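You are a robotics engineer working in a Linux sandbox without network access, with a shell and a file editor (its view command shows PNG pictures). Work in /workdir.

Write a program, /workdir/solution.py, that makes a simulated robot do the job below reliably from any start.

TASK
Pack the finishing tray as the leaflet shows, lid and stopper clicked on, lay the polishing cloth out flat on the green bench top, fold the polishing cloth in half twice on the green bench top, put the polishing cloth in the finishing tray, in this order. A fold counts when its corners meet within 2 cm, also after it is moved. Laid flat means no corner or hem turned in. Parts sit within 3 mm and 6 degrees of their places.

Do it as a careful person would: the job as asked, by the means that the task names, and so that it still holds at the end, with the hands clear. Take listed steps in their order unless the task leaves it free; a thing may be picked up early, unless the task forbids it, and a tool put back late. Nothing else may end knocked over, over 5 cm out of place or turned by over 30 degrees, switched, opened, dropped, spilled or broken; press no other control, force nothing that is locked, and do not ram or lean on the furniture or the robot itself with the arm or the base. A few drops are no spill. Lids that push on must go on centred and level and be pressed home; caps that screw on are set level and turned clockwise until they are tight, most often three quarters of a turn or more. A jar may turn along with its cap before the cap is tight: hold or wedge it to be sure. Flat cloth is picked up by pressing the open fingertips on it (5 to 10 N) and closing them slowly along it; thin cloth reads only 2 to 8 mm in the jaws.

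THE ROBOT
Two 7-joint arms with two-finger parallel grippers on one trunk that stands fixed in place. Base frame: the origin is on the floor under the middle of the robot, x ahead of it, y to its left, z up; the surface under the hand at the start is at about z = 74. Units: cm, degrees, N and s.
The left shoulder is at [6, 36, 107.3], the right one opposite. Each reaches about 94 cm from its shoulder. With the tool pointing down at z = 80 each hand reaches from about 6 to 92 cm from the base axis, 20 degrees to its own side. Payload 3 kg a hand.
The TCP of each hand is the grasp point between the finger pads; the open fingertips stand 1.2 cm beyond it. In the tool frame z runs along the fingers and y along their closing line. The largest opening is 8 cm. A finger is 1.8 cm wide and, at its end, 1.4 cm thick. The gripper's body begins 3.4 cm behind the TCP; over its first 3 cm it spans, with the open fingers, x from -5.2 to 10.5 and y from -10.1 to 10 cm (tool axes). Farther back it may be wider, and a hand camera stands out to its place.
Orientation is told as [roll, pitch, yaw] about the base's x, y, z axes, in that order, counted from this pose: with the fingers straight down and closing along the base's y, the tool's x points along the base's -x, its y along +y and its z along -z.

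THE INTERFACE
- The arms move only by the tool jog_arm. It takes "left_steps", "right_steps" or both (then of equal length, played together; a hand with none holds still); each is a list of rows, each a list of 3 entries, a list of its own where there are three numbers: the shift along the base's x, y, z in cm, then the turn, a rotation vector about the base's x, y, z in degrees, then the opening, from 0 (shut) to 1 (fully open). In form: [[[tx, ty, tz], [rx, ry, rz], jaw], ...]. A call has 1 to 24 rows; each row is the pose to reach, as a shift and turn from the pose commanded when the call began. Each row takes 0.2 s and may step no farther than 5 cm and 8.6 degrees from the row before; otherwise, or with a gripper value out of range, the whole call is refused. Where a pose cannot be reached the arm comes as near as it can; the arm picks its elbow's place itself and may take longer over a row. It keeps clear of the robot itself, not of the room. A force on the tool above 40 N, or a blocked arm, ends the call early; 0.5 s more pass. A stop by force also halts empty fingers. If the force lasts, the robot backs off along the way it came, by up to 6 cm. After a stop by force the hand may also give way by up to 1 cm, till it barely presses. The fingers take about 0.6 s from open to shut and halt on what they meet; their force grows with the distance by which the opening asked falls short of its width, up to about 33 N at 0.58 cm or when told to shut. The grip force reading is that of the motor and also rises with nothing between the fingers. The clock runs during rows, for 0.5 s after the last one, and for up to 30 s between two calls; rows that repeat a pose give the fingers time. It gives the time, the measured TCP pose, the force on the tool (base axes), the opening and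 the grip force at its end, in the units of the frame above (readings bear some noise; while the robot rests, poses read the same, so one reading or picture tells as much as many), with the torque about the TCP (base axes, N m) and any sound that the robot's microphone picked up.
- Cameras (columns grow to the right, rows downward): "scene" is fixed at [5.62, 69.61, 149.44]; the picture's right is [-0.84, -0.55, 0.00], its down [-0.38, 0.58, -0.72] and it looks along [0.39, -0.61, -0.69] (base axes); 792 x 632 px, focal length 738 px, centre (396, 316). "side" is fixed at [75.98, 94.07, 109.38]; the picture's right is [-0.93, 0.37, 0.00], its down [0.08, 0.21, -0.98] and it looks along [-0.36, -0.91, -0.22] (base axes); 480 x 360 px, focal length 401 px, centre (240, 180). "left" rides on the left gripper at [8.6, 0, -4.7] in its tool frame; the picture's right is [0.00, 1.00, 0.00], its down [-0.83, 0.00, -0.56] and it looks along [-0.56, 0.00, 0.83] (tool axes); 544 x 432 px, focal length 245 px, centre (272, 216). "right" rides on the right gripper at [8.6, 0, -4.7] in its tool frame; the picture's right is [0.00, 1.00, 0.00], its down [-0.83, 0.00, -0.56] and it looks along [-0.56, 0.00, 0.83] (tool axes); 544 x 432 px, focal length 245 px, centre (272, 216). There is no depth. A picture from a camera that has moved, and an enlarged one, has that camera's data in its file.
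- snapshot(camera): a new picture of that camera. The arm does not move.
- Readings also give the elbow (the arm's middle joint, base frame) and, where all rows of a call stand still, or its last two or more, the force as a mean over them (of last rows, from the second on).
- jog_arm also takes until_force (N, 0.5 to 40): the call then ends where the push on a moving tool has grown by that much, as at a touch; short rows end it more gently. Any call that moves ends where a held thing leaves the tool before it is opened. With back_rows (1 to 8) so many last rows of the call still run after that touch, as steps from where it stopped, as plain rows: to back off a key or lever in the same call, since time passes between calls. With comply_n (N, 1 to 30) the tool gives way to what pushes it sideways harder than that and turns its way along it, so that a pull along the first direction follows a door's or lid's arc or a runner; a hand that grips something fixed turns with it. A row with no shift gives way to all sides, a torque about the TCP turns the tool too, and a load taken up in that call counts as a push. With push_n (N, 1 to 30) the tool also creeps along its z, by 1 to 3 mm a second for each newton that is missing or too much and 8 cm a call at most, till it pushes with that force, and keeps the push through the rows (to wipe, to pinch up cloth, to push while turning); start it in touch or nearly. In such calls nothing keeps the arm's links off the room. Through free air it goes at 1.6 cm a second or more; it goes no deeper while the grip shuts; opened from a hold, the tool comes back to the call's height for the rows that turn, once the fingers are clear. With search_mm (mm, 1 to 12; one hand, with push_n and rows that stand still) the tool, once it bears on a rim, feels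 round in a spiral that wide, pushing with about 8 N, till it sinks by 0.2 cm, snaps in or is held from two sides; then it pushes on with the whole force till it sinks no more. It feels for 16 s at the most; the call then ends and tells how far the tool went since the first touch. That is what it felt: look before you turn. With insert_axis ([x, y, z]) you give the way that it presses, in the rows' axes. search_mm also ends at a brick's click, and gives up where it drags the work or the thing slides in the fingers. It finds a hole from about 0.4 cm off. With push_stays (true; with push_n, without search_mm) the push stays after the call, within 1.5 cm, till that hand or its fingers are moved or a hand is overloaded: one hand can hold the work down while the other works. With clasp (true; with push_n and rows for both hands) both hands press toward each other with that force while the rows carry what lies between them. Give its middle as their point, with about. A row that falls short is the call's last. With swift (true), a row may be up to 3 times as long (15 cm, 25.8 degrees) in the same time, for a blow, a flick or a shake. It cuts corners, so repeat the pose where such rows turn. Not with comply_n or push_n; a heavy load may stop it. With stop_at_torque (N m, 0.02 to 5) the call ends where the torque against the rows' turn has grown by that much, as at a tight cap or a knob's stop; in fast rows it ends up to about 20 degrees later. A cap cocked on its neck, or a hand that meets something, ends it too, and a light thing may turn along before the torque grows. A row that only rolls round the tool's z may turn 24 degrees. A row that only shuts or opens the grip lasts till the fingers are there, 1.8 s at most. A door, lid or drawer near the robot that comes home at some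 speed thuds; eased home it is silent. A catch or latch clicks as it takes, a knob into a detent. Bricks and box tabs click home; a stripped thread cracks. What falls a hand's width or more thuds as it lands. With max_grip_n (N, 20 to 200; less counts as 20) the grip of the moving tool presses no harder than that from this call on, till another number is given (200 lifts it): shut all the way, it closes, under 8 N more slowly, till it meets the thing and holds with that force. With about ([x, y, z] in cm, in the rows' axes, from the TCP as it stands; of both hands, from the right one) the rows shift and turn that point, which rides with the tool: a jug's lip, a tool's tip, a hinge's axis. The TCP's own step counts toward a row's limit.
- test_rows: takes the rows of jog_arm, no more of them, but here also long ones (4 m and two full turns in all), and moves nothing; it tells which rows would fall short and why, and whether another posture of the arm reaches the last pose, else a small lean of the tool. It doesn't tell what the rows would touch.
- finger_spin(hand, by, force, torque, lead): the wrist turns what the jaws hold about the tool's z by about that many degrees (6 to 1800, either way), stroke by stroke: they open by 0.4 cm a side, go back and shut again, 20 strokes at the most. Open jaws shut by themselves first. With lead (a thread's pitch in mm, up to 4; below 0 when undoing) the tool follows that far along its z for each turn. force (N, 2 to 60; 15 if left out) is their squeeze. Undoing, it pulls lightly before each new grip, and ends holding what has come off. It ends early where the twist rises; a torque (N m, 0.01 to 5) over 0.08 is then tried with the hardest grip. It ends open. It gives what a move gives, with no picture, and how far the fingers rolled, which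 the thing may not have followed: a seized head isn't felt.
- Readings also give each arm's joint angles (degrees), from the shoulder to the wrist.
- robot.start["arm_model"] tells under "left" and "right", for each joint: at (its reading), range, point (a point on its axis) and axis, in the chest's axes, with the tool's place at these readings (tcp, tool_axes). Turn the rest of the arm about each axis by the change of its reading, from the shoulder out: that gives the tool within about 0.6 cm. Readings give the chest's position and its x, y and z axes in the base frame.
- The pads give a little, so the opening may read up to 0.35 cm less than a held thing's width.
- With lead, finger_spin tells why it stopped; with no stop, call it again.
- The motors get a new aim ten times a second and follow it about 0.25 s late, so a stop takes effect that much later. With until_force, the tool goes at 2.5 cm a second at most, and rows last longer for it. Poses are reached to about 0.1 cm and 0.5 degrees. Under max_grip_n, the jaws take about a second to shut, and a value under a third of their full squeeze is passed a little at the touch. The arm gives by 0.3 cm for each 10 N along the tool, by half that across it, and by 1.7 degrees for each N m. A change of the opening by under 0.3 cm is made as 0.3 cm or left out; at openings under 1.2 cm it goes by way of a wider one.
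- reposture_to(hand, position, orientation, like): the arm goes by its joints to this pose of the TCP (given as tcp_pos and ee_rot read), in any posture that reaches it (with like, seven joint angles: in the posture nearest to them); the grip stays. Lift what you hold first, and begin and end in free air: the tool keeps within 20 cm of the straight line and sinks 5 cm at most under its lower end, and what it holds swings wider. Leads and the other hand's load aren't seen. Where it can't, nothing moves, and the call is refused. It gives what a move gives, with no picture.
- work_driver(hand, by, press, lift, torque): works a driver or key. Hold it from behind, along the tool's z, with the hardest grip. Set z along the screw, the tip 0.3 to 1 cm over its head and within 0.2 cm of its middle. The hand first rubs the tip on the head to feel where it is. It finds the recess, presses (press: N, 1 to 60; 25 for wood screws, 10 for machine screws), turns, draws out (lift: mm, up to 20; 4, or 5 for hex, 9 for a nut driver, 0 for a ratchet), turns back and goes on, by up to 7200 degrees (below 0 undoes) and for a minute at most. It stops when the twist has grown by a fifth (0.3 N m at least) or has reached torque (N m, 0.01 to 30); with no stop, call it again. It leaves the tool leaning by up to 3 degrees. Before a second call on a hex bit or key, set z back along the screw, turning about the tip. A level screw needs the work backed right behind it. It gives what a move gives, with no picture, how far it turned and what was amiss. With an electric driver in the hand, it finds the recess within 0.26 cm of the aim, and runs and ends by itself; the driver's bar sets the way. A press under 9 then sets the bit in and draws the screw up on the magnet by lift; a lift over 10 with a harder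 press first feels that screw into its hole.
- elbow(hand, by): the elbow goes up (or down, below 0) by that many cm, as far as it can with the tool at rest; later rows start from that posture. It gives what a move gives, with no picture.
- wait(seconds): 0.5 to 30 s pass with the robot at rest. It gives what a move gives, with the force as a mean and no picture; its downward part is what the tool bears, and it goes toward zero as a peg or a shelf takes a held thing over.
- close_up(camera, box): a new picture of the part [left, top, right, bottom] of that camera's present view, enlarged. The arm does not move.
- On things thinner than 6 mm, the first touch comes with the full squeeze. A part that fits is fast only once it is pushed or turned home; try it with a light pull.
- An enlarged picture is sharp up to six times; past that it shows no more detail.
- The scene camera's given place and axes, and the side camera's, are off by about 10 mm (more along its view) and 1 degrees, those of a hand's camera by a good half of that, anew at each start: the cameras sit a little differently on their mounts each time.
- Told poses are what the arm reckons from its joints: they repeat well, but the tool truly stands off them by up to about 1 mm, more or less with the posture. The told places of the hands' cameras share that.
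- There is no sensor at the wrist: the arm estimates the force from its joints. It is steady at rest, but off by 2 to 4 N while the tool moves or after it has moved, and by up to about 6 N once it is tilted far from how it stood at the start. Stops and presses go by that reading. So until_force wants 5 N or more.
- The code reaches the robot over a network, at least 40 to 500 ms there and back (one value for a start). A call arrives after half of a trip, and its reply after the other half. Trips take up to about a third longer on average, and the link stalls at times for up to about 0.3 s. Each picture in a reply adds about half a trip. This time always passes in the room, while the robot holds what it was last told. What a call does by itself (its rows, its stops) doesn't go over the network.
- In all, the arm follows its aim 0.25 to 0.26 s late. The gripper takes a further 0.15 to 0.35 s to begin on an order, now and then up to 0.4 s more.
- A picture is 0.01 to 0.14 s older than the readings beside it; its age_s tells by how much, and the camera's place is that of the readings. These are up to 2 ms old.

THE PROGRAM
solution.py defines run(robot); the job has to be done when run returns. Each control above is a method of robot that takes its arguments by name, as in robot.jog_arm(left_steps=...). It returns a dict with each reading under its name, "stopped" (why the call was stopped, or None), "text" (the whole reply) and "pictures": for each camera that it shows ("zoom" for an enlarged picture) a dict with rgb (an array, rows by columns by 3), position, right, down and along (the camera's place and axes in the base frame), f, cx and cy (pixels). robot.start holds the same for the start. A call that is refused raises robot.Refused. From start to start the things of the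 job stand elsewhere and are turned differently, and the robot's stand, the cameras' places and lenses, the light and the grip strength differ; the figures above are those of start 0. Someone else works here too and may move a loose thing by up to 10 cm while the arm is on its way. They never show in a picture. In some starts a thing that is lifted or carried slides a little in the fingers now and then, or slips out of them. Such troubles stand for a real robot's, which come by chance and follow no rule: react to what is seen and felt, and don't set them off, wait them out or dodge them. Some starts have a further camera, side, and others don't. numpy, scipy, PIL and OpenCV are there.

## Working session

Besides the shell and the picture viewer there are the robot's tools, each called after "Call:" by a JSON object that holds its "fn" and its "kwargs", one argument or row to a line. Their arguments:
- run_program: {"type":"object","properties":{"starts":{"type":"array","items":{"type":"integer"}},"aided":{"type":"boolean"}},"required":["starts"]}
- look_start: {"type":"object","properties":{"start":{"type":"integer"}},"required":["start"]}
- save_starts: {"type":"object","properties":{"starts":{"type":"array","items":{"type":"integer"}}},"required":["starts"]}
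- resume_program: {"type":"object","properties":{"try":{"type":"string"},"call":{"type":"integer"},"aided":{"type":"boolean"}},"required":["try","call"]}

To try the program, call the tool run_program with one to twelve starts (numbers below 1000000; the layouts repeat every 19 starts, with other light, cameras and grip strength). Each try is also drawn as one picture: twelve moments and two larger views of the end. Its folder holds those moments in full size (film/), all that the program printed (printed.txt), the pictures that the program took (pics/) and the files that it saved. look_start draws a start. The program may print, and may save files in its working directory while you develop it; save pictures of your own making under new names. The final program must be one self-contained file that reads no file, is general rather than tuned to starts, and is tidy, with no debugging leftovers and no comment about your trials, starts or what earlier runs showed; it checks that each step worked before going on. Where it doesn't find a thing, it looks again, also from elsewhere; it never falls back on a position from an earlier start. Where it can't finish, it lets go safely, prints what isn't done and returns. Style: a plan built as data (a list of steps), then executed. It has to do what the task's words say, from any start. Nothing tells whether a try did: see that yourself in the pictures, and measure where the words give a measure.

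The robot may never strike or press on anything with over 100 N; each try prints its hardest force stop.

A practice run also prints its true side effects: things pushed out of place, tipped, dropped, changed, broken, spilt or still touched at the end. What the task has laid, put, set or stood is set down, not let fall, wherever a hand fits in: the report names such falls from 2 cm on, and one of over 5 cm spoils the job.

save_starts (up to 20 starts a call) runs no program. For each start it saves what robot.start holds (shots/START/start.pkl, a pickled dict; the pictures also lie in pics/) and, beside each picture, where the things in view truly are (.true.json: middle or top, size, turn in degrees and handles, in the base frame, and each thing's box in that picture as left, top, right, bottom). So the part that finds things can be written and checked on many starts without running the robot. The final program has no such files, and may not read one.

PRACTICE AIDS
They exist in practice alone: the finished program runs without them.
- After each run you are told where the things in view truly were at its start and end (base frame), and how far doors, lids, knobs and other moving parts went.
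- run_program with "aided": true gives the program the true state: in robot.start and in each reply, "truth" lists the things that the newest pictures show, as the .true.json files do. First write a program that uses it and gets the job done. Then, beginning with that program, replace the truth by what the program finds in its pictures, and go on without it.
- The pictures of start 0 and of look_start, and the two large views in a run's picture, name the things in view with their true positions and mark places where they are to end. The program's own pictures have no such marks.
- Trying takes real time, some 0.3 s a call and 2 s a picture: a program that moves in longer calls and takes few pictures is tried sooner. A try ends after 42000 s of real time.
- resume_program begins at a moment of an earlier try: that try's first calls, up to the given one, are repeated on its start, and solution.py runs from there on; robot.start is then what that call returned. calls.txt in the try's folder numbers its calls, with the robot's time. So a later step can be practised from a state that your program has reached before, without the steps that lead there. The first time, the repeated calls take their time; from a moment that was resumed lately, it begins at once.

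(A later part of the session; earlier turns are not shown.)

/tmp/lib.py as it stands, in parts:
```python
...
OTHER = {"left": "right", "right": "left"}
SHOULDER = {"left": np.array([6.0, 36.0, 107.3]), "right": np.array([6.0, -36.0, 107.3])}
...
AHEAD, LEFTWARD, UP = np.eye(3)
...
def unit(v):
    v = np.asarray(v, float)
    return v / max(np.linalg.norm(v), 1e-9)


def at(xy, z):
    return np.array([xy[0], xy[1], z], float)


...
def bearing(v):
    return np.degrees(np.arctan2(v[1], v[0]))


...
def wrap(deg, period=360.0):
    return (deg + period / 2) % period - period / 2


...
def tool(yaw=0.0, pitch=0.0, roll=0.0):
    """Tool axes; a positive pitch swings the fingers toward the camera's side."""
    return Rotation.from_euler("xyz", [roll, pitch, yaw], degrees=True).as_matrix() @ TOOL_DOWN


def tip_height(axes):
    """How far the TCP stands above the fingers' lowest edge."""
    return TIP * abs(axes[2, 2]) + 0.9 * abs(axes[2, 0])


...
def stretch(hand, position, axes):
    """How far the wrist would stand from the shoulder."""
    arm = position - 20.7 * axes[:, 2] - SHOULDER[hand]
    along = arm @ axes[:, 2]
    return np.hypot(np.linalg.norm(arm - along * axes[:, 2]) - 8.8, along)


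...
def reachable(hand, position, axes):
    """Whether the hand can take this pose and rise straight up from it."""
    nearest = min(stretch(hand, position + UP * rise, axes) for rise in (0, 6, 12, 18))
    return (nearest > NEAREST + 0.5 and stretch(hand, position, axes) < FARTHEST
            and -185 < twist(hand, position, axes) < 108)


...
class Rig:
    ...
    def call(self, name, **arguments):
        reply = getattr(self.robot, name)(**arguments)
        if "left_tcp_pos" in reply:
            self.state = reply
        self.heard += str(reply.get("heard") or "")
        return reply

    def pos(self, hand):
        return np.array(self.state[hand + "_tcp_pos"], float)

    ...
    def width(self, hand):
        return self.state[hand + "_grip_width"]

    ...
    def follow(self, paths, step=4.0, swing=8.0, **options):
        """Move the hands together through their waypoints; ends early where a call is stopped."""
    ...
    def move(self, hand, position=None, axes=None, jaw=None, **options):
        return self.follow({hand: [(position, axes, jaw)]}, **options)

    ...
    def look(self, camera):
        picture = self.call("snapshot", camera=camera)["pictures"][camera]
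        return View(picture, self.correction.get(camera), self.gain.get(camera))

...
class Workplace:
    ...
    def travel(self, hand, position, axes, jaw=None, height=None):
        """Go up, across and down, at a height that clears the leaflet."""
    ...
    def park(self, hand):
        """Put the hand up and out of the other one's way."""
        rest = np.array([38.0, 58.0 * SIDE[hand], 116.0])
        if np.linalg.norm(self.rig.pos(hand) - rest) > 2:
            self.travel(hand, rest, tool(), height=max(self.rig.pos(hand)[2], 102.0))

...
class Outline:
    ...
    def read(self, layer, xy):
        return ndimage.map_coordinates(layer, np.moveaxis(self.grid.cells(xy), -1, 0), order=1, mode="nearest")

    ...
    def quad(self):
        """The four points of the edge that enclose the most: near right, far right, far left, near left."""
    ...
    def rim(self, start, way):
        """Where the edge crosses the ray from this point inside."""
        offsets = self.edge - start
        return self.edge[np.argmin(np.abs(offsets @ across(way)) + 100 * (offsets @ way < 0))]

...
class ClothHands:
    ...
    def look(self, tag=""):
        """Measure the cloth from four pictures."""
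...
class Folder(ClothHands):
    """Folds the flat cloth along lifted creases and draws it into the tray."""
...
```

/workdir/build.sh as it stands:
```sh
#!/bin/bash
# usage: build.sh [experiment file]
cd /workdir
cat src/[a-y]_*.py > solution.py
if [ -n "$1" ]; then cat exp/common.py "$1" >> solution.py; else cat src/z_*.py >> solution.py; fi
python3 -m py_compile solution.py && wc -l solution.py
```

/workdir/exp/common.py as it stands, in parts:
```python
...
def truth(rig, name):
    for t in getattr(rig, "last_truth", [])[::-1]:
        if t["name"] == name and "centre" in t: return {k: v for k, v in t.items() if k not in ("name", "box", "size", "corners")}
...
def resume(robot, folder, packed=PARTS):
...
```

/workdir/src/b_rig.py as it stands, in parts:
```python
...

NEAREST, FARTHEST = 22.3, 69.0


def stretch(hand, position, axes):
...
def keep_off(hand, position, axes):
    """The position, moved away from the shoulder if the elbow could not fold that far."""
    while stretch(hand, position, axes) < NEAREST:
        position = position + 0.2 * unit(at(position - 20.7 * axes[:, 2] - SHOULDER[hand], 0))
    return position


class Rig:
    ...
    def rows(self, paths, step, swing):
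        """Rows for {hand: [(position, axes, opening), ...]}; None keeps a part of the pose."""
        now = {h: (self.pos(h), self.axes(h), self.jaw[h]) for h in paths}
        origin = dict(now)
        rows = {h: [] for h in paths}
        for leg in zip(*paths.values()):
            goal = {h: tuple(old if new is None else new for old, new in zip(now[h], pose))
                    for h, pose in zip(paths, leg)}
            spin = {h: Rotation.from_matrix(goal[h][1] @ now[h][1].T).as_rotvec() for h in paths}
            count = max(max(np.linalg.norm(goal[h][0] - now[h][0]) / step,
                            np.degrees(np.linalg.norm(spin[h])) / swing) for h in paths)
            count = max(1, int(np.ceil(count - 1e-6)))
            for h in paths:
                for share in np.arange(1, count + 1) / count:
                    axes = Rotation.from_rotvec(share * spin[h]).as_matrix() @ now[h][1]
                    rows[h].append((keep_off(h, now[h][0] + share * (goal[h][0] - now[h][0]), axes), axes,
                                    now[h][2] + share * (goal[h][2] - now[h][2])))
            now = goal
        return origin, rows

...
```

```bash
cd /workdir && for r in 041_start7 041_start0 041_start3 038_start16 038_start7; do echo == $r; grep -B3 "pinched" runs/$r/log.txt | grep -E "^#" | grep -v "78\.[0-9]*\] " | grep -vE "7[89]\.[0-9]+\]" | sed -E 's/t=[0-9]+ //; s/stopped in row ([0-9]+) \((l|r)[a-z]* hand\): (TOUCH|the force on the tool passed its limit at [0-9]+).*/\2 \3/; s/the force on the tool passed its//; s/ e-?[0-9]+//g' | cut -c1-170; done | head -90
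```

```text
== 041_start7
#176  (6s) l [51.34, 20.21, 75.54] [0, 0, -21] w4.20 F[-1.2, 0.0, 1.0] l TOUCH
#177  (24s) l [51.35, 20.2, 75.45] [0, 0, -22] w0.25 F[3.0, 0.9, 8.0]  
#195  (4s) l [32.72, 8.78, 75.4] [0, 0, -93] w4.72 F[0.8, 0.3, 0.7] l  limit at 59
#196  (21s) l [32.76, 8.74, 75.38] [0, 0, -93] w0.21 F[-0.8, 2.6, 12.2]  
#215  (6s) l [33.53, 14.93, 75.37] [0, 0, -37] w3.13 F[-4.1, 3.4, 9.8] r [48.01, 4.51, 75.41] [0, 0, 8] w3.04 F[-1.4, -0.7, 1.0] l  limit at 54
#216  (6s) l [33.61, 14.87, 75.45] [0, 0, -37] w2.73 F[-0.2, 0.6, 0.3] r [48.05, 4.56, 75.41] [0, 0, 8] w2.65 F[-1.5, -1.7, 1.2] l  limit at 67
#231  (8s) l [33.96, 14.09, 75.42] [0, 0, -55] w4.01 F[1.5, 0.6, 1.0] r [46.71, 3.85, 75.59] [0, -15, 80] w3.99 F[-2.2, -0.4, 0.8] l  limit at 55
#232  (28s) l [33.94, 14.09, 75.41] [1, 0, -55] w0.21 F[1.4, 1.4, 1.2] r [46.79, 4.03, 75.55] [0, -15, 79] w0.25 F[-1.7, 0.5, 7.9]  
#256  (5s) r [22.42, 11.11, 75.59] [0, -15, -13] w4.16 F[-0.3, -1.5, 0.2] r TOUCH
#257  (26s) l [39.77, 16.02, 75.42] [0, 0, -80] w0.21 F[-7.2, -1.9, 6.0] r [22.84, 11.17, 75.57] [0, -15, -13] w0.44 F[6.3, 1.3, 8.9]  
#279  (5s) r [41.56, -19.1, 75.38] [0, 0, 77] w4.16 F[-0.8, -0.8, 1.7] r TOUCH
#280  (12s) l [22.04, -12.29, 75.43] [0, -1, -58] w0.55 F[0.3, 0.0, 1.3] r [41.46, -19.04, 75.39] [0, 0, 77] w0.57 F[0.0, 0.0, 0.3] stopped in row 16 (right hand): the he
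#302  (5s) l [19.92, -9.33, 75.43] [0, 0, -12] w4.20 F[-0.2, 1.5, 1.7] l TOUCH
#303  (23s) l [19.95, -9.32, 75.41] [0, 0, -11] w0.21 F[-0.9, 1.3, 7.9]  
#321  (6s) l [40.57, -0.52, 75.46] [0, 0, -142] w4.20 F[0.6, 0.8, 2.7] l TOUCH
#322  (16s) l [40.62, -0.5, 75.43] [0, 0, -142] w0.25 F[0.2, 0.8, 8.3]  
#341  (3s) l [28.61, 18.61, 75.55] [0, 15, -86] w4.20 F[0.3, -1.1, -0.8] l  limit at 63
#342  (2s) l [28.61, 18.52, 75.63] [0, 15, -86] w4.20 F[1.6, -0.6, -0.1] l  limit at 64
#356  (5s) r [27.67, 17.22, 75.36] [0, 0, 59] w4.22 F[-1.1, -0.3, 0.4] r TOUCH
#357  (25s) l [35.98, 30.3, 75.57] [0, -14, -121] w0.17 F[-1.5, 0.5, 7.3] r [27.68, 17.22, 75.34] [0, 0, 59] w0.21 F[0.0, -0.3, 7.9]  
== 041_start0
#186  (4s) l [76.73, 21.38, 75.46] [0, 0, 22] w3.28 F[0.4, 1.1, 1.3] l TOUCH
#187  (16s) l [76.7, 21.41, 75.43] [0, 0, 22] w0.20 F[-0.9, 1.2, 8.4]  
#204  (5s) l [48.55, 34.19, 75.41] [0, 0, 10] w4.20 F[-0.1, 1.3, 1.4] l TOUCH
#205  (13s) l [48.62, 34.22, 75.42] [0, 0, 11] w0.68 F[-1.4, -0.3, 1.1] stopped in row 16 (left hand): the held thing left the tool; the commanded  
#222  (6s) l [41.72, 19.19, 75.55] [0, 0, -34] w4.16 F[-0.9, -0.9, 1.5] l TOUCH
#223  (37s) l [41.75, 19.23, 75.5] [0, 0, -34] w0.20 F[0.7, 0.2, 8.8]  
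#240  (5s) l [50.9, 11.64, 75.4] [0, 0, -39] w4.16 F[-1.0, 1.0, 1.3] l TOUCH
#241  (16s) l [51.01, 11.58, 75.37] [0, 0, -39] w0.20 F[-0.4, 0.6, 9.3]  
#258  (5s) l [43.39, 15.09, 75.48] [0, 0, 13] w4.20 F[0.0, 0.3, 1.9] l TOUCH
#259  (16s) l [43.45, 15.0, 75.48] [0, 0, 13] w0.00 F[0.8, -1.6, 8.1]  
#273  (5s) l [43.35, 16.33, 75.51] [0, 0, 10] w4.20 F[-0.1, 0.0, 2.1] l TOUCH
#274  (29s) l [43.4, 16.29, 75.48] [0, 0, 10] w0.00 F[0.0, -0.7, 8.0]  
#288  (4s) l [43.21, 17.72, 75.51] [0, 0, 30] w4.16 F[-0.7, 0.6, 0.8] l TOUCH
#289  (26s) l [43.23, 17.71, 75.48] [0, 0, 29] w0.20 F[1.1, -0.3, 7.4]  
#307  (5s) r [52.09, 13.58, 75.59] [0, -15, 151] w3.24 F[-0.4, 0.7, 1.7] r TOUCH
#308  (24s) l [39.07, 9.33, 75.51] [0, -15, -29] w0.16 F[2.2, 3.9, 18.5] r [51.97, 13.67, 75.57] [0, -15, 151] w0.20 F[-4.0, -1.4, 9.4]  
#332  (5s) r [28.6, 6.13, 75.4] [0, 0, 5] w4.20 F[-1.7, 1.1, 2.0] r TOUCH
#333  (16s) l [49.9, 10.88, 75.37] [0, 0, -85] w0.20 F[-5.1, 1.0, 8.4] r [28.88, 6.17, 75.36] [0, 0, 5] w0.20 F[3.1, 0.2, 8.2]  
#355  (5s) r [55.29, 11.52, 75.4] [0, 0, 88] w4.16 F[1.2, 1.4, 1.1] r TOUCH
#356  (17s) l [32.03, 12.51, 75.36] [0, 0, -70] w0.20 F[10.4, 0.7, 8.9] r [54.88, 11.72, 75.37] [0, 0, 88] w0.16 F[-8.2, -0.9, 7.4]  
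== 041_start3
#187  (6s) l [72.22, 24.26, 75.72] [0, 0, -45] w4.17 F[-0.9, -1.0, 2.2] l TOUCH
#188  (17s) l [72.2, 24.31, 75.61] [0, 0, -45] w0.28 F[0.1, -0.2, 8.1]  
#205  (6s) l [48.63, 38.77, 75.53] [0, 0, -74] w4.16 F[0.9, -1.0, 2.7] l TOUCH
#206  (18s) l [48.66, 38.68, 75.42] [1, 0, -74] w0.18 F[-1.2, -1.0, 10.2]  
#223  (6s) l [54.78, 9.39, 75.43] [0, 0, 24] w4.17 F[-0.1, -0.3, 2.6] l TOUCH
#224  (14s) l [54.81, 9.36, 75.4] [0, 0, 24] w0.47 F[0.7, 0.1, 7.3]  
#241  (5s) l [59.32, 19.51, 75.47] [0, 0, -4] w4.19 F[0.9, -0.4, 2.0] l TOUCH
#242  (25s) l [59.43, 19.47, 75.43] [0, 0, -4] w0.19 F[1.3, -0.9, 7.2]  
#259  (4s) l [53.0, 15.82, 75.47] [0, 0, -23] w4.19 F[-0.3, -0.5, 1.5] l TOUCH
#260  (14s) l [53.03, 15.77, 75.44] [0, 0, -23] w0.16 F[-0.1, -1.4, 7.6]  
#278  (5s) l [53.64, 8.46, 75.51] [0, 0, -64] w4.19 F[-0.1, 0.2, 1.1] l TOUCH
#279  (13s) l [53.67, 8.46, 75.47] [0, 0, -64] w0.21 F[1.1, 0.0, 6.6]  
#296  (4s) r [56.52, 5.12, 75.37] [0, 0, 2] w4.16 F[-0.7, -0.7, 0.8] r TOUCH
#297  (27s) l [43.28, 17.03, 75.38] [0, 0, -20] w0.19 F[0.6, -1.3, 3.9] r [56.54, 5.21, 75.35] [0, 0, 2] w0.00 F[-1.0, 0.8, 8.2]  
#311  (7s) r [54.64, 4.93, 75.57] [0, -15, 92] w4.22 F[0.1, -0.8, 0.0] r TOUCH
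#312  (20s) l [44.07, 15.98, 75.39] [0, 0, -43] w0.18 F[1.9, -0.4, 6.1] r [54.67, 5.05, 75.53] [0, -15, 92] w0.19 F[0.8, -1.2, 7.3]  
#336  (5s) r [54.32, -13.42, 75.35] [0, 0, 91] w4.20 F[0.1, -0.6, 0.9] r TOUCH
#337  (16s) l [33.77, -11.39, 75.35] [0, 0, 1] w0.16 F[2.7, -1.2, 7.8] r [54.29, -13.3, 75.33] [0, 0, 91] w0.19 F[-2.6, 0.9, 7.8]  
#338  (4s) l [33.69, -11.3, 77.9] [0, 0, 1] w0.16 F[3.1, -0.6, -0.6] r [54.27, -13.41, 77.95] [0, 0, 91] w0.19 F[-1.9, -0.1, 0.1]  
#362  (5s) r [60.03, -13.07, 76.94] [0, 0, 159] w4.20 F[-0.7, -0.3, 0.7]  
#363  (26s) l [47.7, -12.91, 75.54] [0, -15, -21] w0.18 F[-0.8, -1.3, 11.5] r [60.14, -13.14, 75.32] [0, 0, 159] w0.18 F[-2.8, -0.6, 8.0]  {'the left wrist leant on s': '
#364  (3s) l [47.72, -12.87, 75.56] [0, -15, -21] w0.18 F[-1.3, 0.2, -0.6] r [60.14, -13.16, 75.34] [0, 0, 159] w0.18 F[-1.0, -0.9, 0.8] stopped in row 1 (left hand): the
== 038_start16
#218  (8s) l [70.36, 30.96, 75.42] [0, 0, -100] w4.61 F[0.2, -0.5, 1.5] l TOUCH
#219  (25s) l [70.24, 30.98, 75.4] [0, 0, -100] w0.27 F[0.1, 0.3, 8.0]  
#220  (5s) l [70.07, 30.98, 77.92] [0, 0, -100] w0.27 F[0.2, -1.0, -0.3]  
#237  (10s) r [43.61, 9.27, 75.57] [0, -15, 47] w4.61 F[0.6, -0.5, 1.0] r TOUCH
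#238  (59s) l [45.37, 28.78, 75.48] [0, 0, -25] w0.45 F[-0.1, -7.6, 6.9] r [43.7, 9.56, 75.6] [0, -15, 47] w0.19 F[0.8, 6.7, 7.3]  
#260  (6s) r [29.72, -6.57, 75.6] [0, -15, -13] w4.00 F[0.5, 1.2, 3.0] r TOUCH
#261  (8s) l [48.53, 6.27, 75.46] [0, 0, -70] w3.62 F[-0.2, -0.6, 1.7] r [29.6, -6.64, 75.6] [0, -15, -13] w3.60 F[-0.4, -0.1, 0.9] r  limit at 65
#275  (6s) r [31.38, -8.57, 75.38] [0, 0, 42] w4.58 F[-0.9, 0.5, 0.3] r TOUCH
#276  (33s) l [33.66, 10.69, 75.55] [0, 0, -74] w0.38 F[-0.3, -1.6, 1.8] r [31.5, -8.55, 75.41] [0, 0, 42] w0.22 F[-1.0, -2.2, 11.3] r  limit at 5
#296  (6s) r [42.93, -7.87, 75.54] [0, -15, 10] w4.00 F[0.3, 0.5, 2.9] r TOUCH
#297  (11s) l [36.52, 14.27, 75.41] [0, 0, -124] w2.58 F[0.1, -0.9, 2.5] r [42.88, -7.9, 75.56] [0, -15, 10] w2.64 F[-1.2, -1.2, 0.4] l  limit at 56
#312  (5s) l [47.65, 4.19, 75.34] [0, 0, -50] w4.61 F[-0.5, -0.6, 1.0] l TOUCH
#313  (29s) l [47.62, 4.1, 75.32] [0, 0, -50] w0.29 F[-0.5, -1.0, 8.1]  
#314  (3s) l [47.55, 4.21, 77.92] [0, 0, -50] w0.27 F[0.1, -0.5, -1.5]  
#331  (6s) l [49.16, 37.77, 75.44] [0, 0, 14] w4.61 F[0.6, -0.1, 0.8] l TOUCH
#332  (46s) l [49.25, 37.78, 75.4] [0, 0, 14] w0.38 F[-0.1, -2.1, 10.4]  
#351  (7s) r [41.51, 18.49, 75.57] [0, -15, 52] w4.58 F[-0.5, 0.0, 1.6] r TOUCH
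#352  (39s) l [41.6, 35.95, 75.32] [0, 0, -141] w1.02 F[0.0, -1.9, 10.3] r [41.35, 18.54, 75.63] [1, -16, 52] w0.50 F[-1.5, 3.5, 7.8]  
#372  (5s) r [53.51, -3.95, 75.36] [0, 0, 0] w4.61 F[-0.3, 0.1, 0.5] r TOUCH
#373  (18s) l [36.91, 15.46, 75.39] [0, 0, 33] w0.34 F[0.5, -0.9, 0.0] r [53.56, -3.98, 75.35] [0, 0, 0] w0.40 F[-0.5, 0.0, -1.0] stopped in row 14 (left hand): the held 
== 038_start7
#282  (6s) l [51.24, 18.16, 75.42] [0, 0, 23] w4.58 F[2.1, 1.5, 0.8] l TOUCH
#283  (15s) l [51.24, 18.16, 75.38] [0, 0, 23] w0.25 F[-1.2, 2.1, 9.0]  
#284  (4s) l [51.1, 18.23, 77.96] [0, 0, 23] w0.25 F[0.0, -0.1, -0.3]  
```

```bash
cd /workdir && cat > exp/g2.py <<'E'
def run(robot):
    rig, site, pk = resume(robot, "041_start7")
    rig.move("left", rig.pos("left") + UP * 4, step=1)
    for h, xy, axes in (("left", (38.5, 3.5), tool(0, 0)), ("left", (29.5, 19.5), tool(-86, -30)), ("left", (29.5, 19.5), tool(-86, 30)), ("right", (29.5, 19.5), tool(90, 0)), ("right", (31, 20), tool(50, 0)), ("right", (38.5, 3.5), tool(0, 0))):
        site.park(OTHER[h])
        site.travel(h, at(xy, 78), axes, 0.52, height=85); rig.move(h, at(xy, 74.4 + tip_height(axes)), axes, step=0.5)
        out = []
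        for k in range(12):
            r = rig.call("jog_arm", **{h + "_steps": [[[0, 0, -0.07], [0, 0, 0], rig.jaw[h]]] * 5})
            out.append("%.2f:%.0f/%.0f%s" % (r[h + "_tcp_pos"][2] - 74 - tip_height(axes), r[h + "_mean force"][2], r[h + "_wrist_force"][2], " STOP" + r["stopped"][71:76] if r["stopped"] else ""))
            if r["stopped"] or r[h + "_mean force"][2] > 12: break
        print(h, xy, np.round(r[h + "_joint angles"]), " ".join(out))
        rig.move(h, rig.pos(h) + UP * 4)
E
./build.sh exp/g2.py
```

```text
1926 solution.py
```

Call:
{"fn": "resume_program", "kwargs": {
  "try": "041_start7",
  "call": 339,
  "aided": false
}}

```text
start 7: the program crashed; ended at 729 s after 19 calls; force stops 0; side effects: none; picture: runs/044_start7/film.png
truly, at the start (base frame, cm): wax tin middle [29.3, -3.5, 76.0], turned -31.0 degrees; teak oil bottle middle [46.2, 30.6, 78.1], turned -26.0 degrees; cork rubbing block middle [35.7, 16.3, 75.8], turned -70.0 degrees; wax tin lid middle [26.8, 17.4, 74.6], turned 5.0 degrees; bottle stopper middle [38.8, -3.5, 75.2], turned 30.0 degrees; polishing cloth middle [60.0, 20.0, 75.9], its own corners [[54.3, 25.5, 74.1], [48.6, 17.0, 74.4], [67.7, 13.7, 74.1], [64.4, 28.4, 74.1]], 25% lying open; green bench top top [48.5, -10.0, 74.0], turned -90.0 degrees; finishing tray top [33.5, -43.0, 74.6], turned -90.0 degrees; leaflet middle [66.1, -18.1, 87.3], turned -93.0 degrees; finishing tray middle [37.0, -43.0, 75.4], turned -90.0 degrees
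truly, at the end (base frame, cm): wax tin middle [48.2, -35.6, 77.2], turned -66.0 degrees; teak oil bottle middle [48.1, -43.5, 79.3], turned -70.0 degrees; cork rubbing block middle [48.1, -50.8, 77.0], turned -90.0 degrees; wax tin lid middle [48.2, -35.6, 79.0], turned 7.0 degrees; bottle stopper middle [48.1, -43.5, 83.4], turned -5.0 degrees; polishing cloth middle [38.7, 19.4, 74.6], its own corners [[38.0, -0.1, 74.1], [23.7, 18.3, 74.1], [43.4, 32.5, 76.2], [41.9, 9.1, 75.7]], 42% lying open; green bench top top [48.5, -10.0, 74.0], turned -90.0 degrees; finishing tray top [33.5, -43.0, 74.6], turned -90.0 degrees; finishing tray middle [37.0, -43.1, 75.4], turned -90.0 degrees; double groove rail middle [39.0, -75.5, 75.1], turned 0.0 degrees; single groove rail middle [32.0, -75.5, 75.1], turned 0.0 degrees
left (38.5, 3.5) [ 56.  27.  -8. 142.  15.  12.  34.] 0.38:-0/-0 0.30:0/0 0.26:2/2 0.26:3/2 0.25:5/5 0.23:7/6 0.23:7/7 0.21:10/9 0.21:9/10 0.21:13/11
Traceback (most recent call last):
  File "solution.py", line 1919, in run
    site.travel(h, at(xy, 78), axes, 0.52, height=85); rig.move(h, at(xy, 74.4 + tip_height(axes)), axes, step=0.5)
    ~~~~~~~~~~~^^^^^^^^^^^^^^^^^^^^^^^^^^^^^^^^^^^^^^
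  File "solution.py", line 800, in travel
    self.recover(hand, position, axes)
    ~~~~~~~~~~~~^^^^^^^^^^^^^^^^^^^^^^
  File "solution.py", line 812, in recover
    rig.move(hand, position, axes)
    ~~~~~~~~^^^^^^^^^^^^^^^^^^^^^^
  File "solution.py", line 244, in move
    return self.follow({hand: [(position, axes, jaw)]}, **options)
           ~~~~~~~~~~~^^^^^^^^^^^^^^^^^^^^^^^^^^^^^^^^^^^^^^^^^^^^
  File "solution.py", line 238, in follow
    reply = self.call("jog_arm", **steps, **options)
  File "solution.py", line 1801, in _logged
    r = _call(self, name, **a)
  File "solution.py", line 184, in call
    reply = getattr(self.robot, name)(**arguments)
Refused: row 1 steps farther than a row can; nothing moved
```

```bash
cd /workdir && python3 - <<'E'
s=open('src/b_rig.py').read()
s=s.replace('''                    rows[h].append((keep_off(h, now[h][0] + share * (goal[h][0] - now[h][0]), axes), axes,
                                    now[h][2] + share * (goal[h][2] - now[h][2])))
''','''                    before = (rows[h] or [origin[h]])[-1][0]
                    shift = keep_off(h, now[h][0] + share * (goal[h][0] - now[h][0]), axes) - before
                    rows[h].append((before + unit(shift) * min(np.linalg.norm(shift), LONGEST_ROW), axes,
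                                    now[h][2] + share * (goal[h][2] - now[h][2])))
''')
s=s.replace("NEAREST, FARTHEST = 22.3, 69.0\n","NEAREST, FARTHEST = 22.3, 69.0\nLONGEST_ROW = 4.9\n")
open('src/b_rig.py','w').write(s)
s=open('exp/g2.py').read()
s=s.replace('("left", (38.5, 3.5), tool(0, 0)), ("left", (29.5, 19.5), tool(-86, -30)), ("left", (29.5, 19.5), tool(-86, 30)), ','("left", (29.5, 19.5), tool(-86, 30)), ').replace('("right", (38.5, 3.5), tool(0, 0))','("right", (27, 18.5), tool(0, 0))')
open('exp/g2.py','w').write(s)
E
./build.sh exp/g2.py
```

```text
1929 solution.py
```

Call:
{"fn": "resume_program", "kwargs": {
  "try": "041_start7",
  "call": 339,
  "aided": false
}}

```text
start 7: the program ran to its end; ended at 798 s after 59 calls; force stops 0; side effects: none; picture: runs/045_start7/film.png
truly, at the start (base frame, cm): wax tin middle [29.3, -3.5, 76.0], turned -31.0 degrees; teak oil bottle middle [46.2, 30.6, 78.1], turned -26.0 degrees; cork rubbing block middle [35.7, 16.3, 75.8], turned -70.0 degrees; wax tin lid middle [26.8, 17.4, 74.6], turned 5.0 degrees; bottle stopper middle [38.8, -3.5, 75.2], turned 30.0 degrees; polishing cloth middle [60.0, 20.0, 75.9], its own corners [[54.3, 25.5, 74.1], [48.6, 17.0, 74.4], [67.7, 13.7, 74.1], [64.4, 28.4, 74.1]], 25% lying open; green bench top top [48.5, -10.0, 74.0], turned -90.0 degrees; finishing tray top [33.5, -43.0, 74.6], turned -90.0 degrees; leaflet middle [66.1, -18.1, 87.3], turned -93.0 degrees; finishing tray middle [37.0, -43.0, 75.4], turned -90.0 degrees
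truly, at the end (base frame, cm): wax tin middle [48.2, -35.6, 77.2], turned -66.0 degrees; teak oil bottle middle [48.1, -43.5, 79.3], turned -70.0 degrees; cork rubbing block middle [48.1, -50.8, 77.0], turned -90.0 degrees; wax tin lid middle [48.2, -35.6, 79.0], turned 7.0 degrees; bottle stopper middle [48.1, -43.5, 83.4], turned -5.0 degrees; polishing cloth middle [38.7, 19.4, 74.6], its own corners [[38.0, 0.0, 74.1], [23.5, 18.0, 74.1], [43.4, 32.5, 76.1], [41.9, 9.1, 75.8]], 42% lying open; green bench top top [48.5, -10.0, 74.0], turned -90.0 degrees; finishing tray top [33.5, -43.0, 74.6], turned -90.0 degrees
left (29.5, 19.5) [ 53.  17. -11. 157. -33.  32. -12.] 0.33:2/2 0.23:2/2 0.23:2/2 0.14:2/2 0.13:6/5 0.12:12/18
right (29.5, 19.5) [ 74.  40.  -7. 112.  10.  28. -30.] 0.30:-0/-0 0.19:0/0 0.13:1/1 0.12:2/2 0.12:2/2 0.11:5/4 0.13:7/7 0.13:7/7 0.13:9/9 0.12:11/11 0.12:11/11 0.11:13/13
right (31, 20) [ 79.  42. -13. 110.  18.  30.   4.] 0.32:-0/0 0.21:0/0 0.21:0/0 0.15:1/1 0.12:2/2 0.12:5/5 0.12:5/5 0.11:7/7 0.11:9/9 0.11:9/9 0.11:11/11 0.11:13/13
right (27, 18.5) [ 90.  40. -19. 116.  27.  28.  51.] 0.24:-0/0 0.24:-0/0 0.15:-0/0 0.13:2/2 0.13:2/2 0.12:4/4 0.12:7/7 0.12:7/6 0.12:8/8 0.14:10/10 0.14:10/10 0.13:12/12
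```

```bash
cd /workdir && cat > exp/g2.py <<'E'
def run(robot):
    rig, site, pk = resume(robot, "041_start7")
    h = "left"
    rig.move(h, rig.pos(h) + UP * 4, step=1)
    xy = np.array([30.0, 19.5])
    away = bearing(xy - SHOULDER[h][:2])
    for yaw, pitch, forces in ((away, 0, (2, 3, 4)), (away - 180, 25, (4, 7)), (away, -20, (4, 7)), (away - 180, 35, (4, 7)), (away - 90, 35, (4, 7)), (away + 90, 35, (4, 7))):
        axes = tool(yaw, pitch)
        if not reachable(h, at(xy, 75.3), axes): print("no", yaw, pitch, stretch(h, at(xy, 75.3), axes)); continue
        site.travel(h, at(xy, 78), axes, 0.52, height=82)
        for f in forces:
            rig.move(h, at(xy, 74.6 + tip_height(axes)), axes, step=0.5)
            zero = rig.call("wait", seconds=0.5)[h + "_wrist_force"][2]
            rig.move(h, rig.pos(h) - UP, step=0.2, until_force=5.0)
            out = []
            for k in range(4):
                r = rig.call("jog_arm", **{h + "_steps": [[[0, 0, 0], [0, 0, 0], rig.jaw[h]]] * 5}, push_n=f)
                out.append("%.2f:%.0f/%.0f%s" % (r[h + "_tcp_pos"][2] - 74 - tip_height(axes), r[h + "_mean force"][2], r[h + "_wrist_force"][2], " STOP" + r["stopped"][71:76] if r["stopped"] else ""))
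                if r["stopped"]: break
            print("yaw %.0f pitch %d stretch %.0f f %d zero %.1f" % (yaw, pitch, stretch(h, at(xy, 75.3), axes), f, zero), np.round(r[h + "_joint angles"]), " ".join(out))
        rig.move(h, rig.pos(h) + UP * 4)
E
./build.sh exp/g2.py
```

```text
1937 solution.py
```

Call:
{"fn": "resume_program", "kwargs": {
  "try": "041_start7",
  "call": 339,
  "aided": false
}}

```text
start 7: the program ran to its end; ended at 741 s after 32 calls; force stops 1, the hardest at 75 N; side effects: none; picture: runs/046_start7/film.png
truly, at the start (base frame, cm): wax tin middle [29.3, -3.5, 76.0], turned -31.0 degrees; teak oil bottle middle [46.2, 30.6, 78.1], turned -26.0 degrees; cork rubbing block middle [35.7, 16.3, 75.8], turned -70.0 degrees; wax tin lid middle [26.8, 17.4, 74.6], turned 5.0 degrees; bottle stopper middle [38.8, -3.5, 75.2], turned 30.0 degrees; polishing cloth middle [60.0, 20.0, 75.9], its own corners [[54.3, 25.5, 74.1], [48.6, 17.0, 74.4], [67.7, 13.7, 74.1], [64.4, 28.4, 74.1]], 25% lying open; green bench top top [48.5, -10.0, 74.0], turned -90.0 degrees; finishing tray top [33.5, -43.0, 74.6], turned -90.0 degrees; leaflet middle [66.1, -18.1, 87.3], turned -93.0 degrees; finishing tray middle [37.0, -43.0, 75.4], turned -90.0 degrees
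truly, at the end (base frame, cm): wax tin middle [48.2, -35.6, 77.2], turned -66.0 degrees; teak oil bottle middle [48.1, -43.5, 79.3], turned -70.0 degrees; cork rubbing block middle [48.1, -50.8, 77.0], turned -90.0 degrees; wax tin lid middle [48.2, -35.6, 79.0], turned 7.0 degrees; bottle stopper middle [48.1, -43.5, 83.4], turned -5.0 degrees; polishing cloth middle [38.7, 19.4, 74.6], its own corners [[38.0, 0.0, 74.1], [23.6, 18.0, 74.1], [43.4, 32.5, 76.1], [41.9, 9.1, 75.8]], 42% lying open; green bench top top [48.5, -10.0, 74.0], turned -90.0 degrees; finishing tray top [33.5, -43.0, 74.6], turned -90.0 degrees; finishing tray middle [37.0, -43.1, 75.4], turned -90.0 degrees; double groove rail middle [39.0, -75.5, 75.1], turned 0.0 degrees; single groove rail middle [32.0, -75.5, 75.1], turned 0.0 degrees
no -34.5085229876684 0 23.254778456304056
no -214.5085229876684 25 21.00892940032205
no -34.5085229876684 -20 20.780361390278138
no -214.5085229876684 35 22.461397823291637
yaw -125 pitch 35 stretch 26 f 4 zero -0.3 [ 55.  17. -10. 159. -71.  33.  -9.] 0.14:5/2 0.13:4/3 0.13:4/5 0.13:4/5
yaw -125 pitch 35 stretch 26 f 7 zero 0.2 [ 55.  17. -10. 159. -72.  33.  -9.] 0.14:7/4 0.13:7/4 0.13:9/1 0.13:8/9
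yaw 55 pitch 35 stretch 26 f 4 zero -0.5 [ 39.  17. -13. 158.  77.  40.   7.] 0.15:4/1 0.14:4/10 0.15:5/4 0.15:6/5
yaw 55 pitch 35 stretch 26 f 7 zero -1.4 [ 39.  17. -13. 158.  76.  40.   7.] 0.21:8/1 STOP 75 N
```

```bash
cd /workdir && python3 - <<'E'
s=open('exp/g2.py').read()
a=s.index("((away, 0, (2"); b=s.index(":\n        axes = tool(yaw, pitch)")
s=s[:a]+"((away, 35, (7, 10)), (away, 25, (7, 10)), (away + 45, 35, (7,)), (away - 45, 35, (7,)), (away, 15, (3, 5, 7)), (away, 6, (2, 3, 4, 5)))"+s[b:]
open('exp/g2.py','w').write(s)
E
./build.sh exp/g2.py
```

```text
1937 solution.py
```

Call:
{"fn": "resume_program", "kwargs": {
  "try": "041_start7",
  "call": 339,
  "aided": false
}}

```text
start 7: the program ran to its end; ended at 793 s after 68 calls; force stops 4, the hardest at 65 N; side effects: none; picture: runs/047_start7/film.png
truly, at the start (base frame, cm): wax tin middle [29.3, -3.5, 76.0], turned -31.0 degrees; teak oil bottle middle [46.2, 30.6, 78.1], turned -26.0 degrees; cork rubbing block middle [35.7, 16.3, 75.8], turned -70.0 degrees; wax tin lid middle [26.8, 17.4, 74.6], turned 5.0 degrees; bottle stopper middle [38.8, -3.5, 75.2], turned 30.0 degrees; polishing cloth middle [60.0, 20.0, 75.9], its own corners [[54.3, 25.5, 74.1], [48.6, 17.0, 74.4], [67.7, 13.7, 74.1], [64.4, 28.4, 74.1]], 25% lying open; green bench top top [48.5, -10.0, 74.0], turned -90.0 degrees; finishing tray top [33.5, -43.0, 74.6], turned -90.0 degrees; leaflet middle [66.1, -18.1, 87.3], turned -93.0 degrees; finishing tray middle [37.0, -43.0, 75.4], turned -90.0 degrees
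truly, at the end (base frame, cm): wax tin middle [48.2, -35.6, 77.2], turned -66.0 degrees; teak oil bottle middle [48.1, -43.5, 79.3], turned -70.0 degrees; cork rubbing block middle [48.1, -50.8, 77.0], turned -90.0 degrees; wax tin lid middle [48.2, -35.6, 79.0], turned 7.0 degrees; bottle stopper middle [48.1, -43.5, 83.4], turned -5.0 degrees; polishing cloth middle [38.6, 19.4, 74.6], its own corners [[38.0, 0.0, 74.1], [23.4, 18.3, 74.1], [43.4, 32.5, 76.1], [41.9, 9.1, 75.8]], 42% lying open; green bench top top [48.5, -10.0, 74.0], turned -90.0 degrees; finishing tray top [33.5, -43.0, 74.6], turned -90.0 degrees; finishing tray middle [37.0, -43.1, 75.4], turned -90.0 degrees; double groove rail middle [39.0, -75.5, 75.1], turned 0.0 degrees; single groove rail middle [32.0, -75.5, 75.1], turned 0.0 degrees
yaw -35 pitch 35 stretch 35 f 7 zero 0.3 [ 50.  21. -14. 149.   8.  45.  -6.] 0.12:7/7 0.12:9/10 0.12:8/6 0.12:9/11
yaw -35 pitch 35 stretch 35 f 10 zero -0.2 [ 50.  21. -14. 150.   8.  45.  -6.] 0.14:11/10 0.14:12/11 0.14:11/11 0.14:11/11
yaw -35 pitch 25 stretch 31 f 7 zero 0.0 [ 49.  17. -12. 156.   9.  32.  -6.] 0.12:8/6 0.13:7/4 0.12:8/10 0.13:10/11 STOP 56 N
yaw -35 pitch 25 stretch 31 f 10 zero -0.3 [ 49.  17. -12. 156.   9.  32.  -6.] 0.15:12/0 0.13:10/1 0.15:21/-0 STOP 65 N
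yaw 10 pitch 35 stretch 33 f 7 zero 1.1 [ 44.  20. -15. 152.  39.  44.   2.] 0.11:8/9 0.12:8/6 0.11:8/8 0.11:8/8
yaw -80 pitch 35 stretch 33 f 7 zero 0.2 [ 56.  20. -12. 153. -25.  40. -12.] 0.11:9/15 0.12:9/10 0.12:10/10 0.12:9/10
yaw -35 pitch 15 stretch 28 f 3 zero 1.2 [ 48.  15. -10. 163.  10.  18.  -7.] 0.16:3/4 0.17:2/0 0.18:3/1 0.18:4/2
yaw -35 pitch 15 stretch 28 f 5 zero 0.7 [ 47.  15. -10. 163.  11.  18.  -8.] 0.18:6/-0 STOP 62 N
yaw -35 pitch 15 stretch 28 f 7 zero -0.5 [ 47.  15.  -9. 163.  11.  18.  -8.] 0.18:6/0 STOP 56 N
no -34.5085229876684 6 24.85993525965591
```

```bash
cd /workdir && grep CLOTH runs/031_start0/log.txt | tail -2 | cut -c1-200; cat > exp/g3.py <<'E'
def run(robot):
    rig, site, pk = resume(robot, "006_start0")
    ch = Folder(site); o = ch.look("flat"); q = o.quad(); print(q)
    site.park("right"); h = "left"
    def trial(tag, xy, yaw, opening, force, rows=14, pitch=0):
        axes = tool(yaw, pitch); z = 74.1 + tip_height(axes)
        site.travel(h, at(xy, z + 0.8), axes, opening / 8, height=max(80, rig.pos(h)[2]))
        zero = rig.call("wait", seconds=0.5)[h + "_wrist_force"][2]
        shares = np.r_[[1] * 8, np.linspace(1, 0, rows + 1)[1:], 0, 0]
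        rig.move(h, at(xy, z + 0.15), step=0.3)
        r = rig.call("jog_arm", left_steps=[[[0, 0, 0], [0, 0, 0], float(s * opening / 8)] for s in shares], push_n=max(1, force + zero))
        low = rig.pos(h)[2] - z
        rig.move(h, rig.pos(h) + UP * 2.5, jaw=0.0, step=1.5); w = rig.width(h)
        rig.look(h); t = truth(rig, "polishing cloth")
        print(tag, "open %.1f F %.1f rows %d zero %.1f stretch %.0f: z %.2f w %.2f top %.1f" % (opening, force, rows, zero, stretch(h, at(xy, z), axes), low, w, t["top_z"] - 74), (r["stopped"] or "")[28:76])
        rig.move(h, at(xy, z + 0.05), step=1.0)
        rig.follow({h: [(None, None, s * opening / 8) for s in (0.3, 0.6, 1, 1.1)] + [(at(xy, 79), None, None)]}, step=1.5)
    c = o.centre
    tests = [(4.2, 3, 14), (4.2, 2, 14), (3.2, 3, 10), (2.4, 3, 8), (1.8, 3, 6), (2.4, 6, 8), (3.2, 3, 4), (3.2, 3, 1), (4.2, 1, 14)]
    for k, (op, f, n) in enumerate(tests):
        trial("in", c + [(k // 3 - 1) * 8, (k % 3 - 1) * 8], (0, -90, -45)[k % 3], op, f, n)
    for k, (inside, op) in enumerate(((0.8, 3.2), (1.4, 4.2))):
        o = ch.look(""); site.park("right")
        trial("hem %.1f" % inside, o.rim(o.centre + [10 * k - 5, 0], np.array([0, 1.0])) - [0, inside], 0, op, 3)
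    for k, (inside, op) in ((1, (1.6, 3.2)), (2, (2.2, 4.2)), (0, (2.6, 3.2))):
        q = o.quad(); d = unit(o.centre - q[k])
        trial("corner %.1f" % inside, q[k] + inside * d, wrap(bearing(d) + 90 + 45, 180) - 45, op, 3)
    ch.look("")
E
./build.sh exp/g3.py
```

```text
CLOTH fold1 [[27.8, 1.2, 74.1], [27.1, 1.6, 73.7], [59.6, 8.7, 74.1], [61.2, 3.9, 74.2]] open 0.5 top 76.5
CLOTH fold2 [[40.0, 5.4, 74.1], [40.0, 7.1, 74.1], [42.5, 7.9, 74.1], [41.1, 1.8, 74.1]] open 0.27 top 77.1
1944 solution.py
```

Call:
{"fn": "resume_program", "kwargs": {
  "try": "031_start0",
  "call": 318,
  "aided": true
}}

```text
start 0: the program ran to its end; ended at 911 s after 143 calls; force stops 0; side effects: none; picture: runs/048_start0/film.png
truly, at the start (base frame, cm): wax tin middle [37.1, 35.8, 76.0], turned -122.0 degrees; teak oil bottle middle [62.5, 32.5, 78.1], turned 125.0 degrees; cork rubbing block middle [49.5, 9.6, 75.8], turned -16.0 degrees; wax tin lid middle [39.0, 20.8, 74.6], turned 173.0 degrees; bottle stopper middle [46.8, 15.8, 75.2], turned 102.0 degrees; polishing cloth middle [69.9, 19.3, 75.8], its own corners [[64.9, 27.5, 74.2], [57.7, 20.6, 74.1], [79.7, 15.6, 74.1], [72.0, 25.3, 74.1]], 27% lying open; green bench top top [58.5, -10.0, 74.0], turned -90.0 degrees; finishing tray top [43.5, -43.0, 74.6], turned -90.0 degrees; leaflet middle [74.0, -16.7, 87.3], turned -91.0 degrees; finishing tray middle [47.0, -43.0, 75.4], turned -90.0 degrees
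truly, at the end (base frame, cm): wax tin middle [58.2, -36.0, 77.2], turned -143.0 degrees; teak oil bottle middle [58.2, -43.7, 79.3], turned 150.0 degrees; cork rubbing block middle [58.0, -51.2, 77.0], turned 88.0 degrees; wax tin lid middle [58.2, -36.0, 79.1], turned 152.0 degrees; bottle stopper middle [58.2, -43.7, 83.5], turned -1.0 degrees; polishing cloth middle [46.9, 3.0, 74.2], its own corners [[30.6, -13.2, 74.4], [30.3, 19.0, 74.1], [62.9, 19.0, 74.1], [63.2, -12.6, 74.1]], 96% lying open; green bench top top [58.5, -10.0, 74.0], turned -90.0 degrees; finishing tray top [43.5, -43.1, 74.6], turned -91.0 degrees
[[ 29.86 -16.51]
 [ 62.55 -16.72]
 [ 62.18  15.81]
 [ 29.25  15.58]]
in open 4.2 F 3.0 rows 14 zero -0.6 stretch 47: z 0.04 w 0.00 top 1.7 
in open 4.2 F 2.0 rows 14 zero 1.3 stretch 41: z 0.04 w 0.00 top 2.5 
in open 3.2 F 3.0 rows 10 zero 0.5 stretch 36: z 0.08 w 0.00 top 1.2 
in open 2.4 F 3.0 rows 8 zero 0.9 stretch 52: z 0.05 w 0.00 top 1.1 
in open 1.8 F 3.0 rows 6 zero 0.5 stretch 47: z 0.04 w 0.00 top 1.1 
in open 2.4 F 6.0 rows 8 zero 0.2 stretch 42: z 0.04 w 0.00 top 1.3 
in open 3.2 F 3.0 rows 4 zero 0.3 stretch 58: z 0.03 w 0.00 top 1.0 
in open 3.2 F 3.0 rows 1 zero -0.6 stretch 53: z 0.04 w 0.12 top 1.3 
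in open 4.2 F 1.0 rows 14 zero 0.3 stretch 48: z 0.04 w 0.00 top 1.7 
hem 0.8 open 3.2 F 3.0 rows 14 zero 0.1 stretch 35: z 0.04 w 0.00 top 1.2 
hem 1.4 open 4.2 F 3.0 rows 14 zero 0.2 stretch 42: z 0.03 w 0.00 top 1.2 
corner 1.6 open 3.2 F 3.0 rows 14 zero -0.1 stretch 66: z 0.05 w 0.00 top 0.7 
corner 2.2 open 4.2 F 3.0 rows 14 zero 0.3 stretch 51: z 0.04 w 0.00 top 1.0 
corner 2.6 open 3.2 F 3.0 rows 14 zero 1.0 stretch 47: z 0.02 w 0.00 top 1.1
```

```bash
cd /workdir && sed -i 's/        low = rig.pos(h)\[2\] - z$/        low = rig.pos(h)[2] - z; rig.jaw[h] = 0.0/' exp/g3.py && grep -n "low = " exp/g3.py && ./build.sh exp/g3.py
```

```text
12:        low = rig.pos(h)[2] - z; rig.jaw[h] = 0.0
1944 solution.py
```

Call:
{"fn": "resume_program", "kwargs": {
  "try": "031_start0",
  "call": 318,
  "aided": true
}}

```text
start 0: the program ran to its end; ended at 914 s after 144 calls; force stops 1, the hardest at 47 N; side effects: none; picture: runs/049_start0/film.png
truly, at the start (base frame, cm): wax tin middle [37.1, 35.8, 76.0], turned -122.0 degrees; teak oil bottle middle [62.5, 32.5, 78.1], turned 125.0 degrees; cork rubbing block middle [49.5, 9.6, 75.8], turned -16.0 degrees; wax tin lid middle [39.0, 20.8, 74.6], turned 173.0 degrees; bottle stopper middle [46.8, 15.8, 75.2], turned 102.0 degrees; polishing cloth middle [69.9, 19.3, 75.8], its own corners [[64.9, 27.5, 74.2], [57.7, 20.6, 74.1], [79.7, 15.6, 74.1], [72.0, 25.3, 74.1]], 27% lying open; green bench top top [58.5, -10.0, 74.0], turned -90.0 degrees; finishing tray top [43.5, -43.0, 74.6], turned -90.0 degrees; leaflet middle [74.0, -16.7, 87.3], turned -91.0 degrees; finishing tray middle [47.0, -43.0, 75.4], turned -90.0 degrees
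truly, at the end (base frame, cm): wax tin middle [58.2, -36.0, 77.2], turned -143.0 degrees; teak oil bottle middle [58.2, -43.7, 79.3], turned 150.0 degrees; cork rubbing block middle [58.0, -51.2, 77.0], turned 88.0 degrees; wax tin lid middle [58.2, -36.0, 79.1], turned 152.0 degrees; bottle stopper middle [58.2, -43.7, 83.5], turned -1.0 degrees; polishing cloth middle [43.6, 0.2, 74.1], its own corners [[28.2, -16.5, 74.1], [26.6, 15.4, 73.2], [58.6, 17.3, 74.1], [60.7, -15.2, 74.1]], 97% lying open; green bench top top [58.5, -10.0, 74.0], turned -90.0 degrees; finishing tray top [43.5, -43.1, 74.6], turned -91.0 degrees
[[ 29.92 -16.6 ]
 [ 62.47 -16.82]
 [ 62.02  16.01]
 [ 29.31  15.61]]
in open 4.2 F 3.0 rows 14 zero -0.3 stretch 47: z 0.03 w 0.16 top 4.0 
in open 4.2 F 2.0 rows 14 zero 0.2 stretch 41: z 0.05 w 0.00 top 1.5 
in open 3.2 F 3.0 rows 10 zero 0.3 stretch 36: z 0.04 w 0.00 top 1.3 
in open 2.4 F 3.0 rows 8 zero -0.3 stretch 52: z 0.04 w 0.00 top 1.3 
in open 1.8 F 3.0 rows 6 zero 0.1 stretch 47: z 0.04 w 0.00 top 1.2 
in open 2.4 F 6.0 rows 8 zero -0.2 stretch 42: z 0.04 w 0.00 top 1.6 
in open 3.2 F 3.0 rows 4 zero 0.5 stretch 58: z 0.04 w 0.00 top 1.0 
in open 3.2 F 3.0 rows 1 zero -0.3 stretch 53: z 0.03 w 0.00 top 1.0 
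in open 4.2 F 1.0 rows 14 zero -0.3 stretch 48: z 0.06 w 0.00 top 1.1 
hem 0.8 open 3.2 F 3.0 rows 14 zero -0.5 stretch 34: z 0.08 w 0.16 top 3.7 
hem 1.4 open 4.2 F 3.0 rows 14 zero -0.8 stretch 41: z 0.02 w 0.20 top 4.1 
corner 1.6 open 3.2 F 3.0 rows 14 zero 0.5 stretch 66: z 0.05 w 0.00 top 0.8 
corner 2.2 open 4.2 F 3.0 rows 14 zero 0.1 stretch 49: z 0.04 w 0.00 top 0.7 
corner 2.6 open 3.2 F 3.0 rows 14 zero 0.1 stretch 48: z 0.03 w 0.16 top 3.5
```

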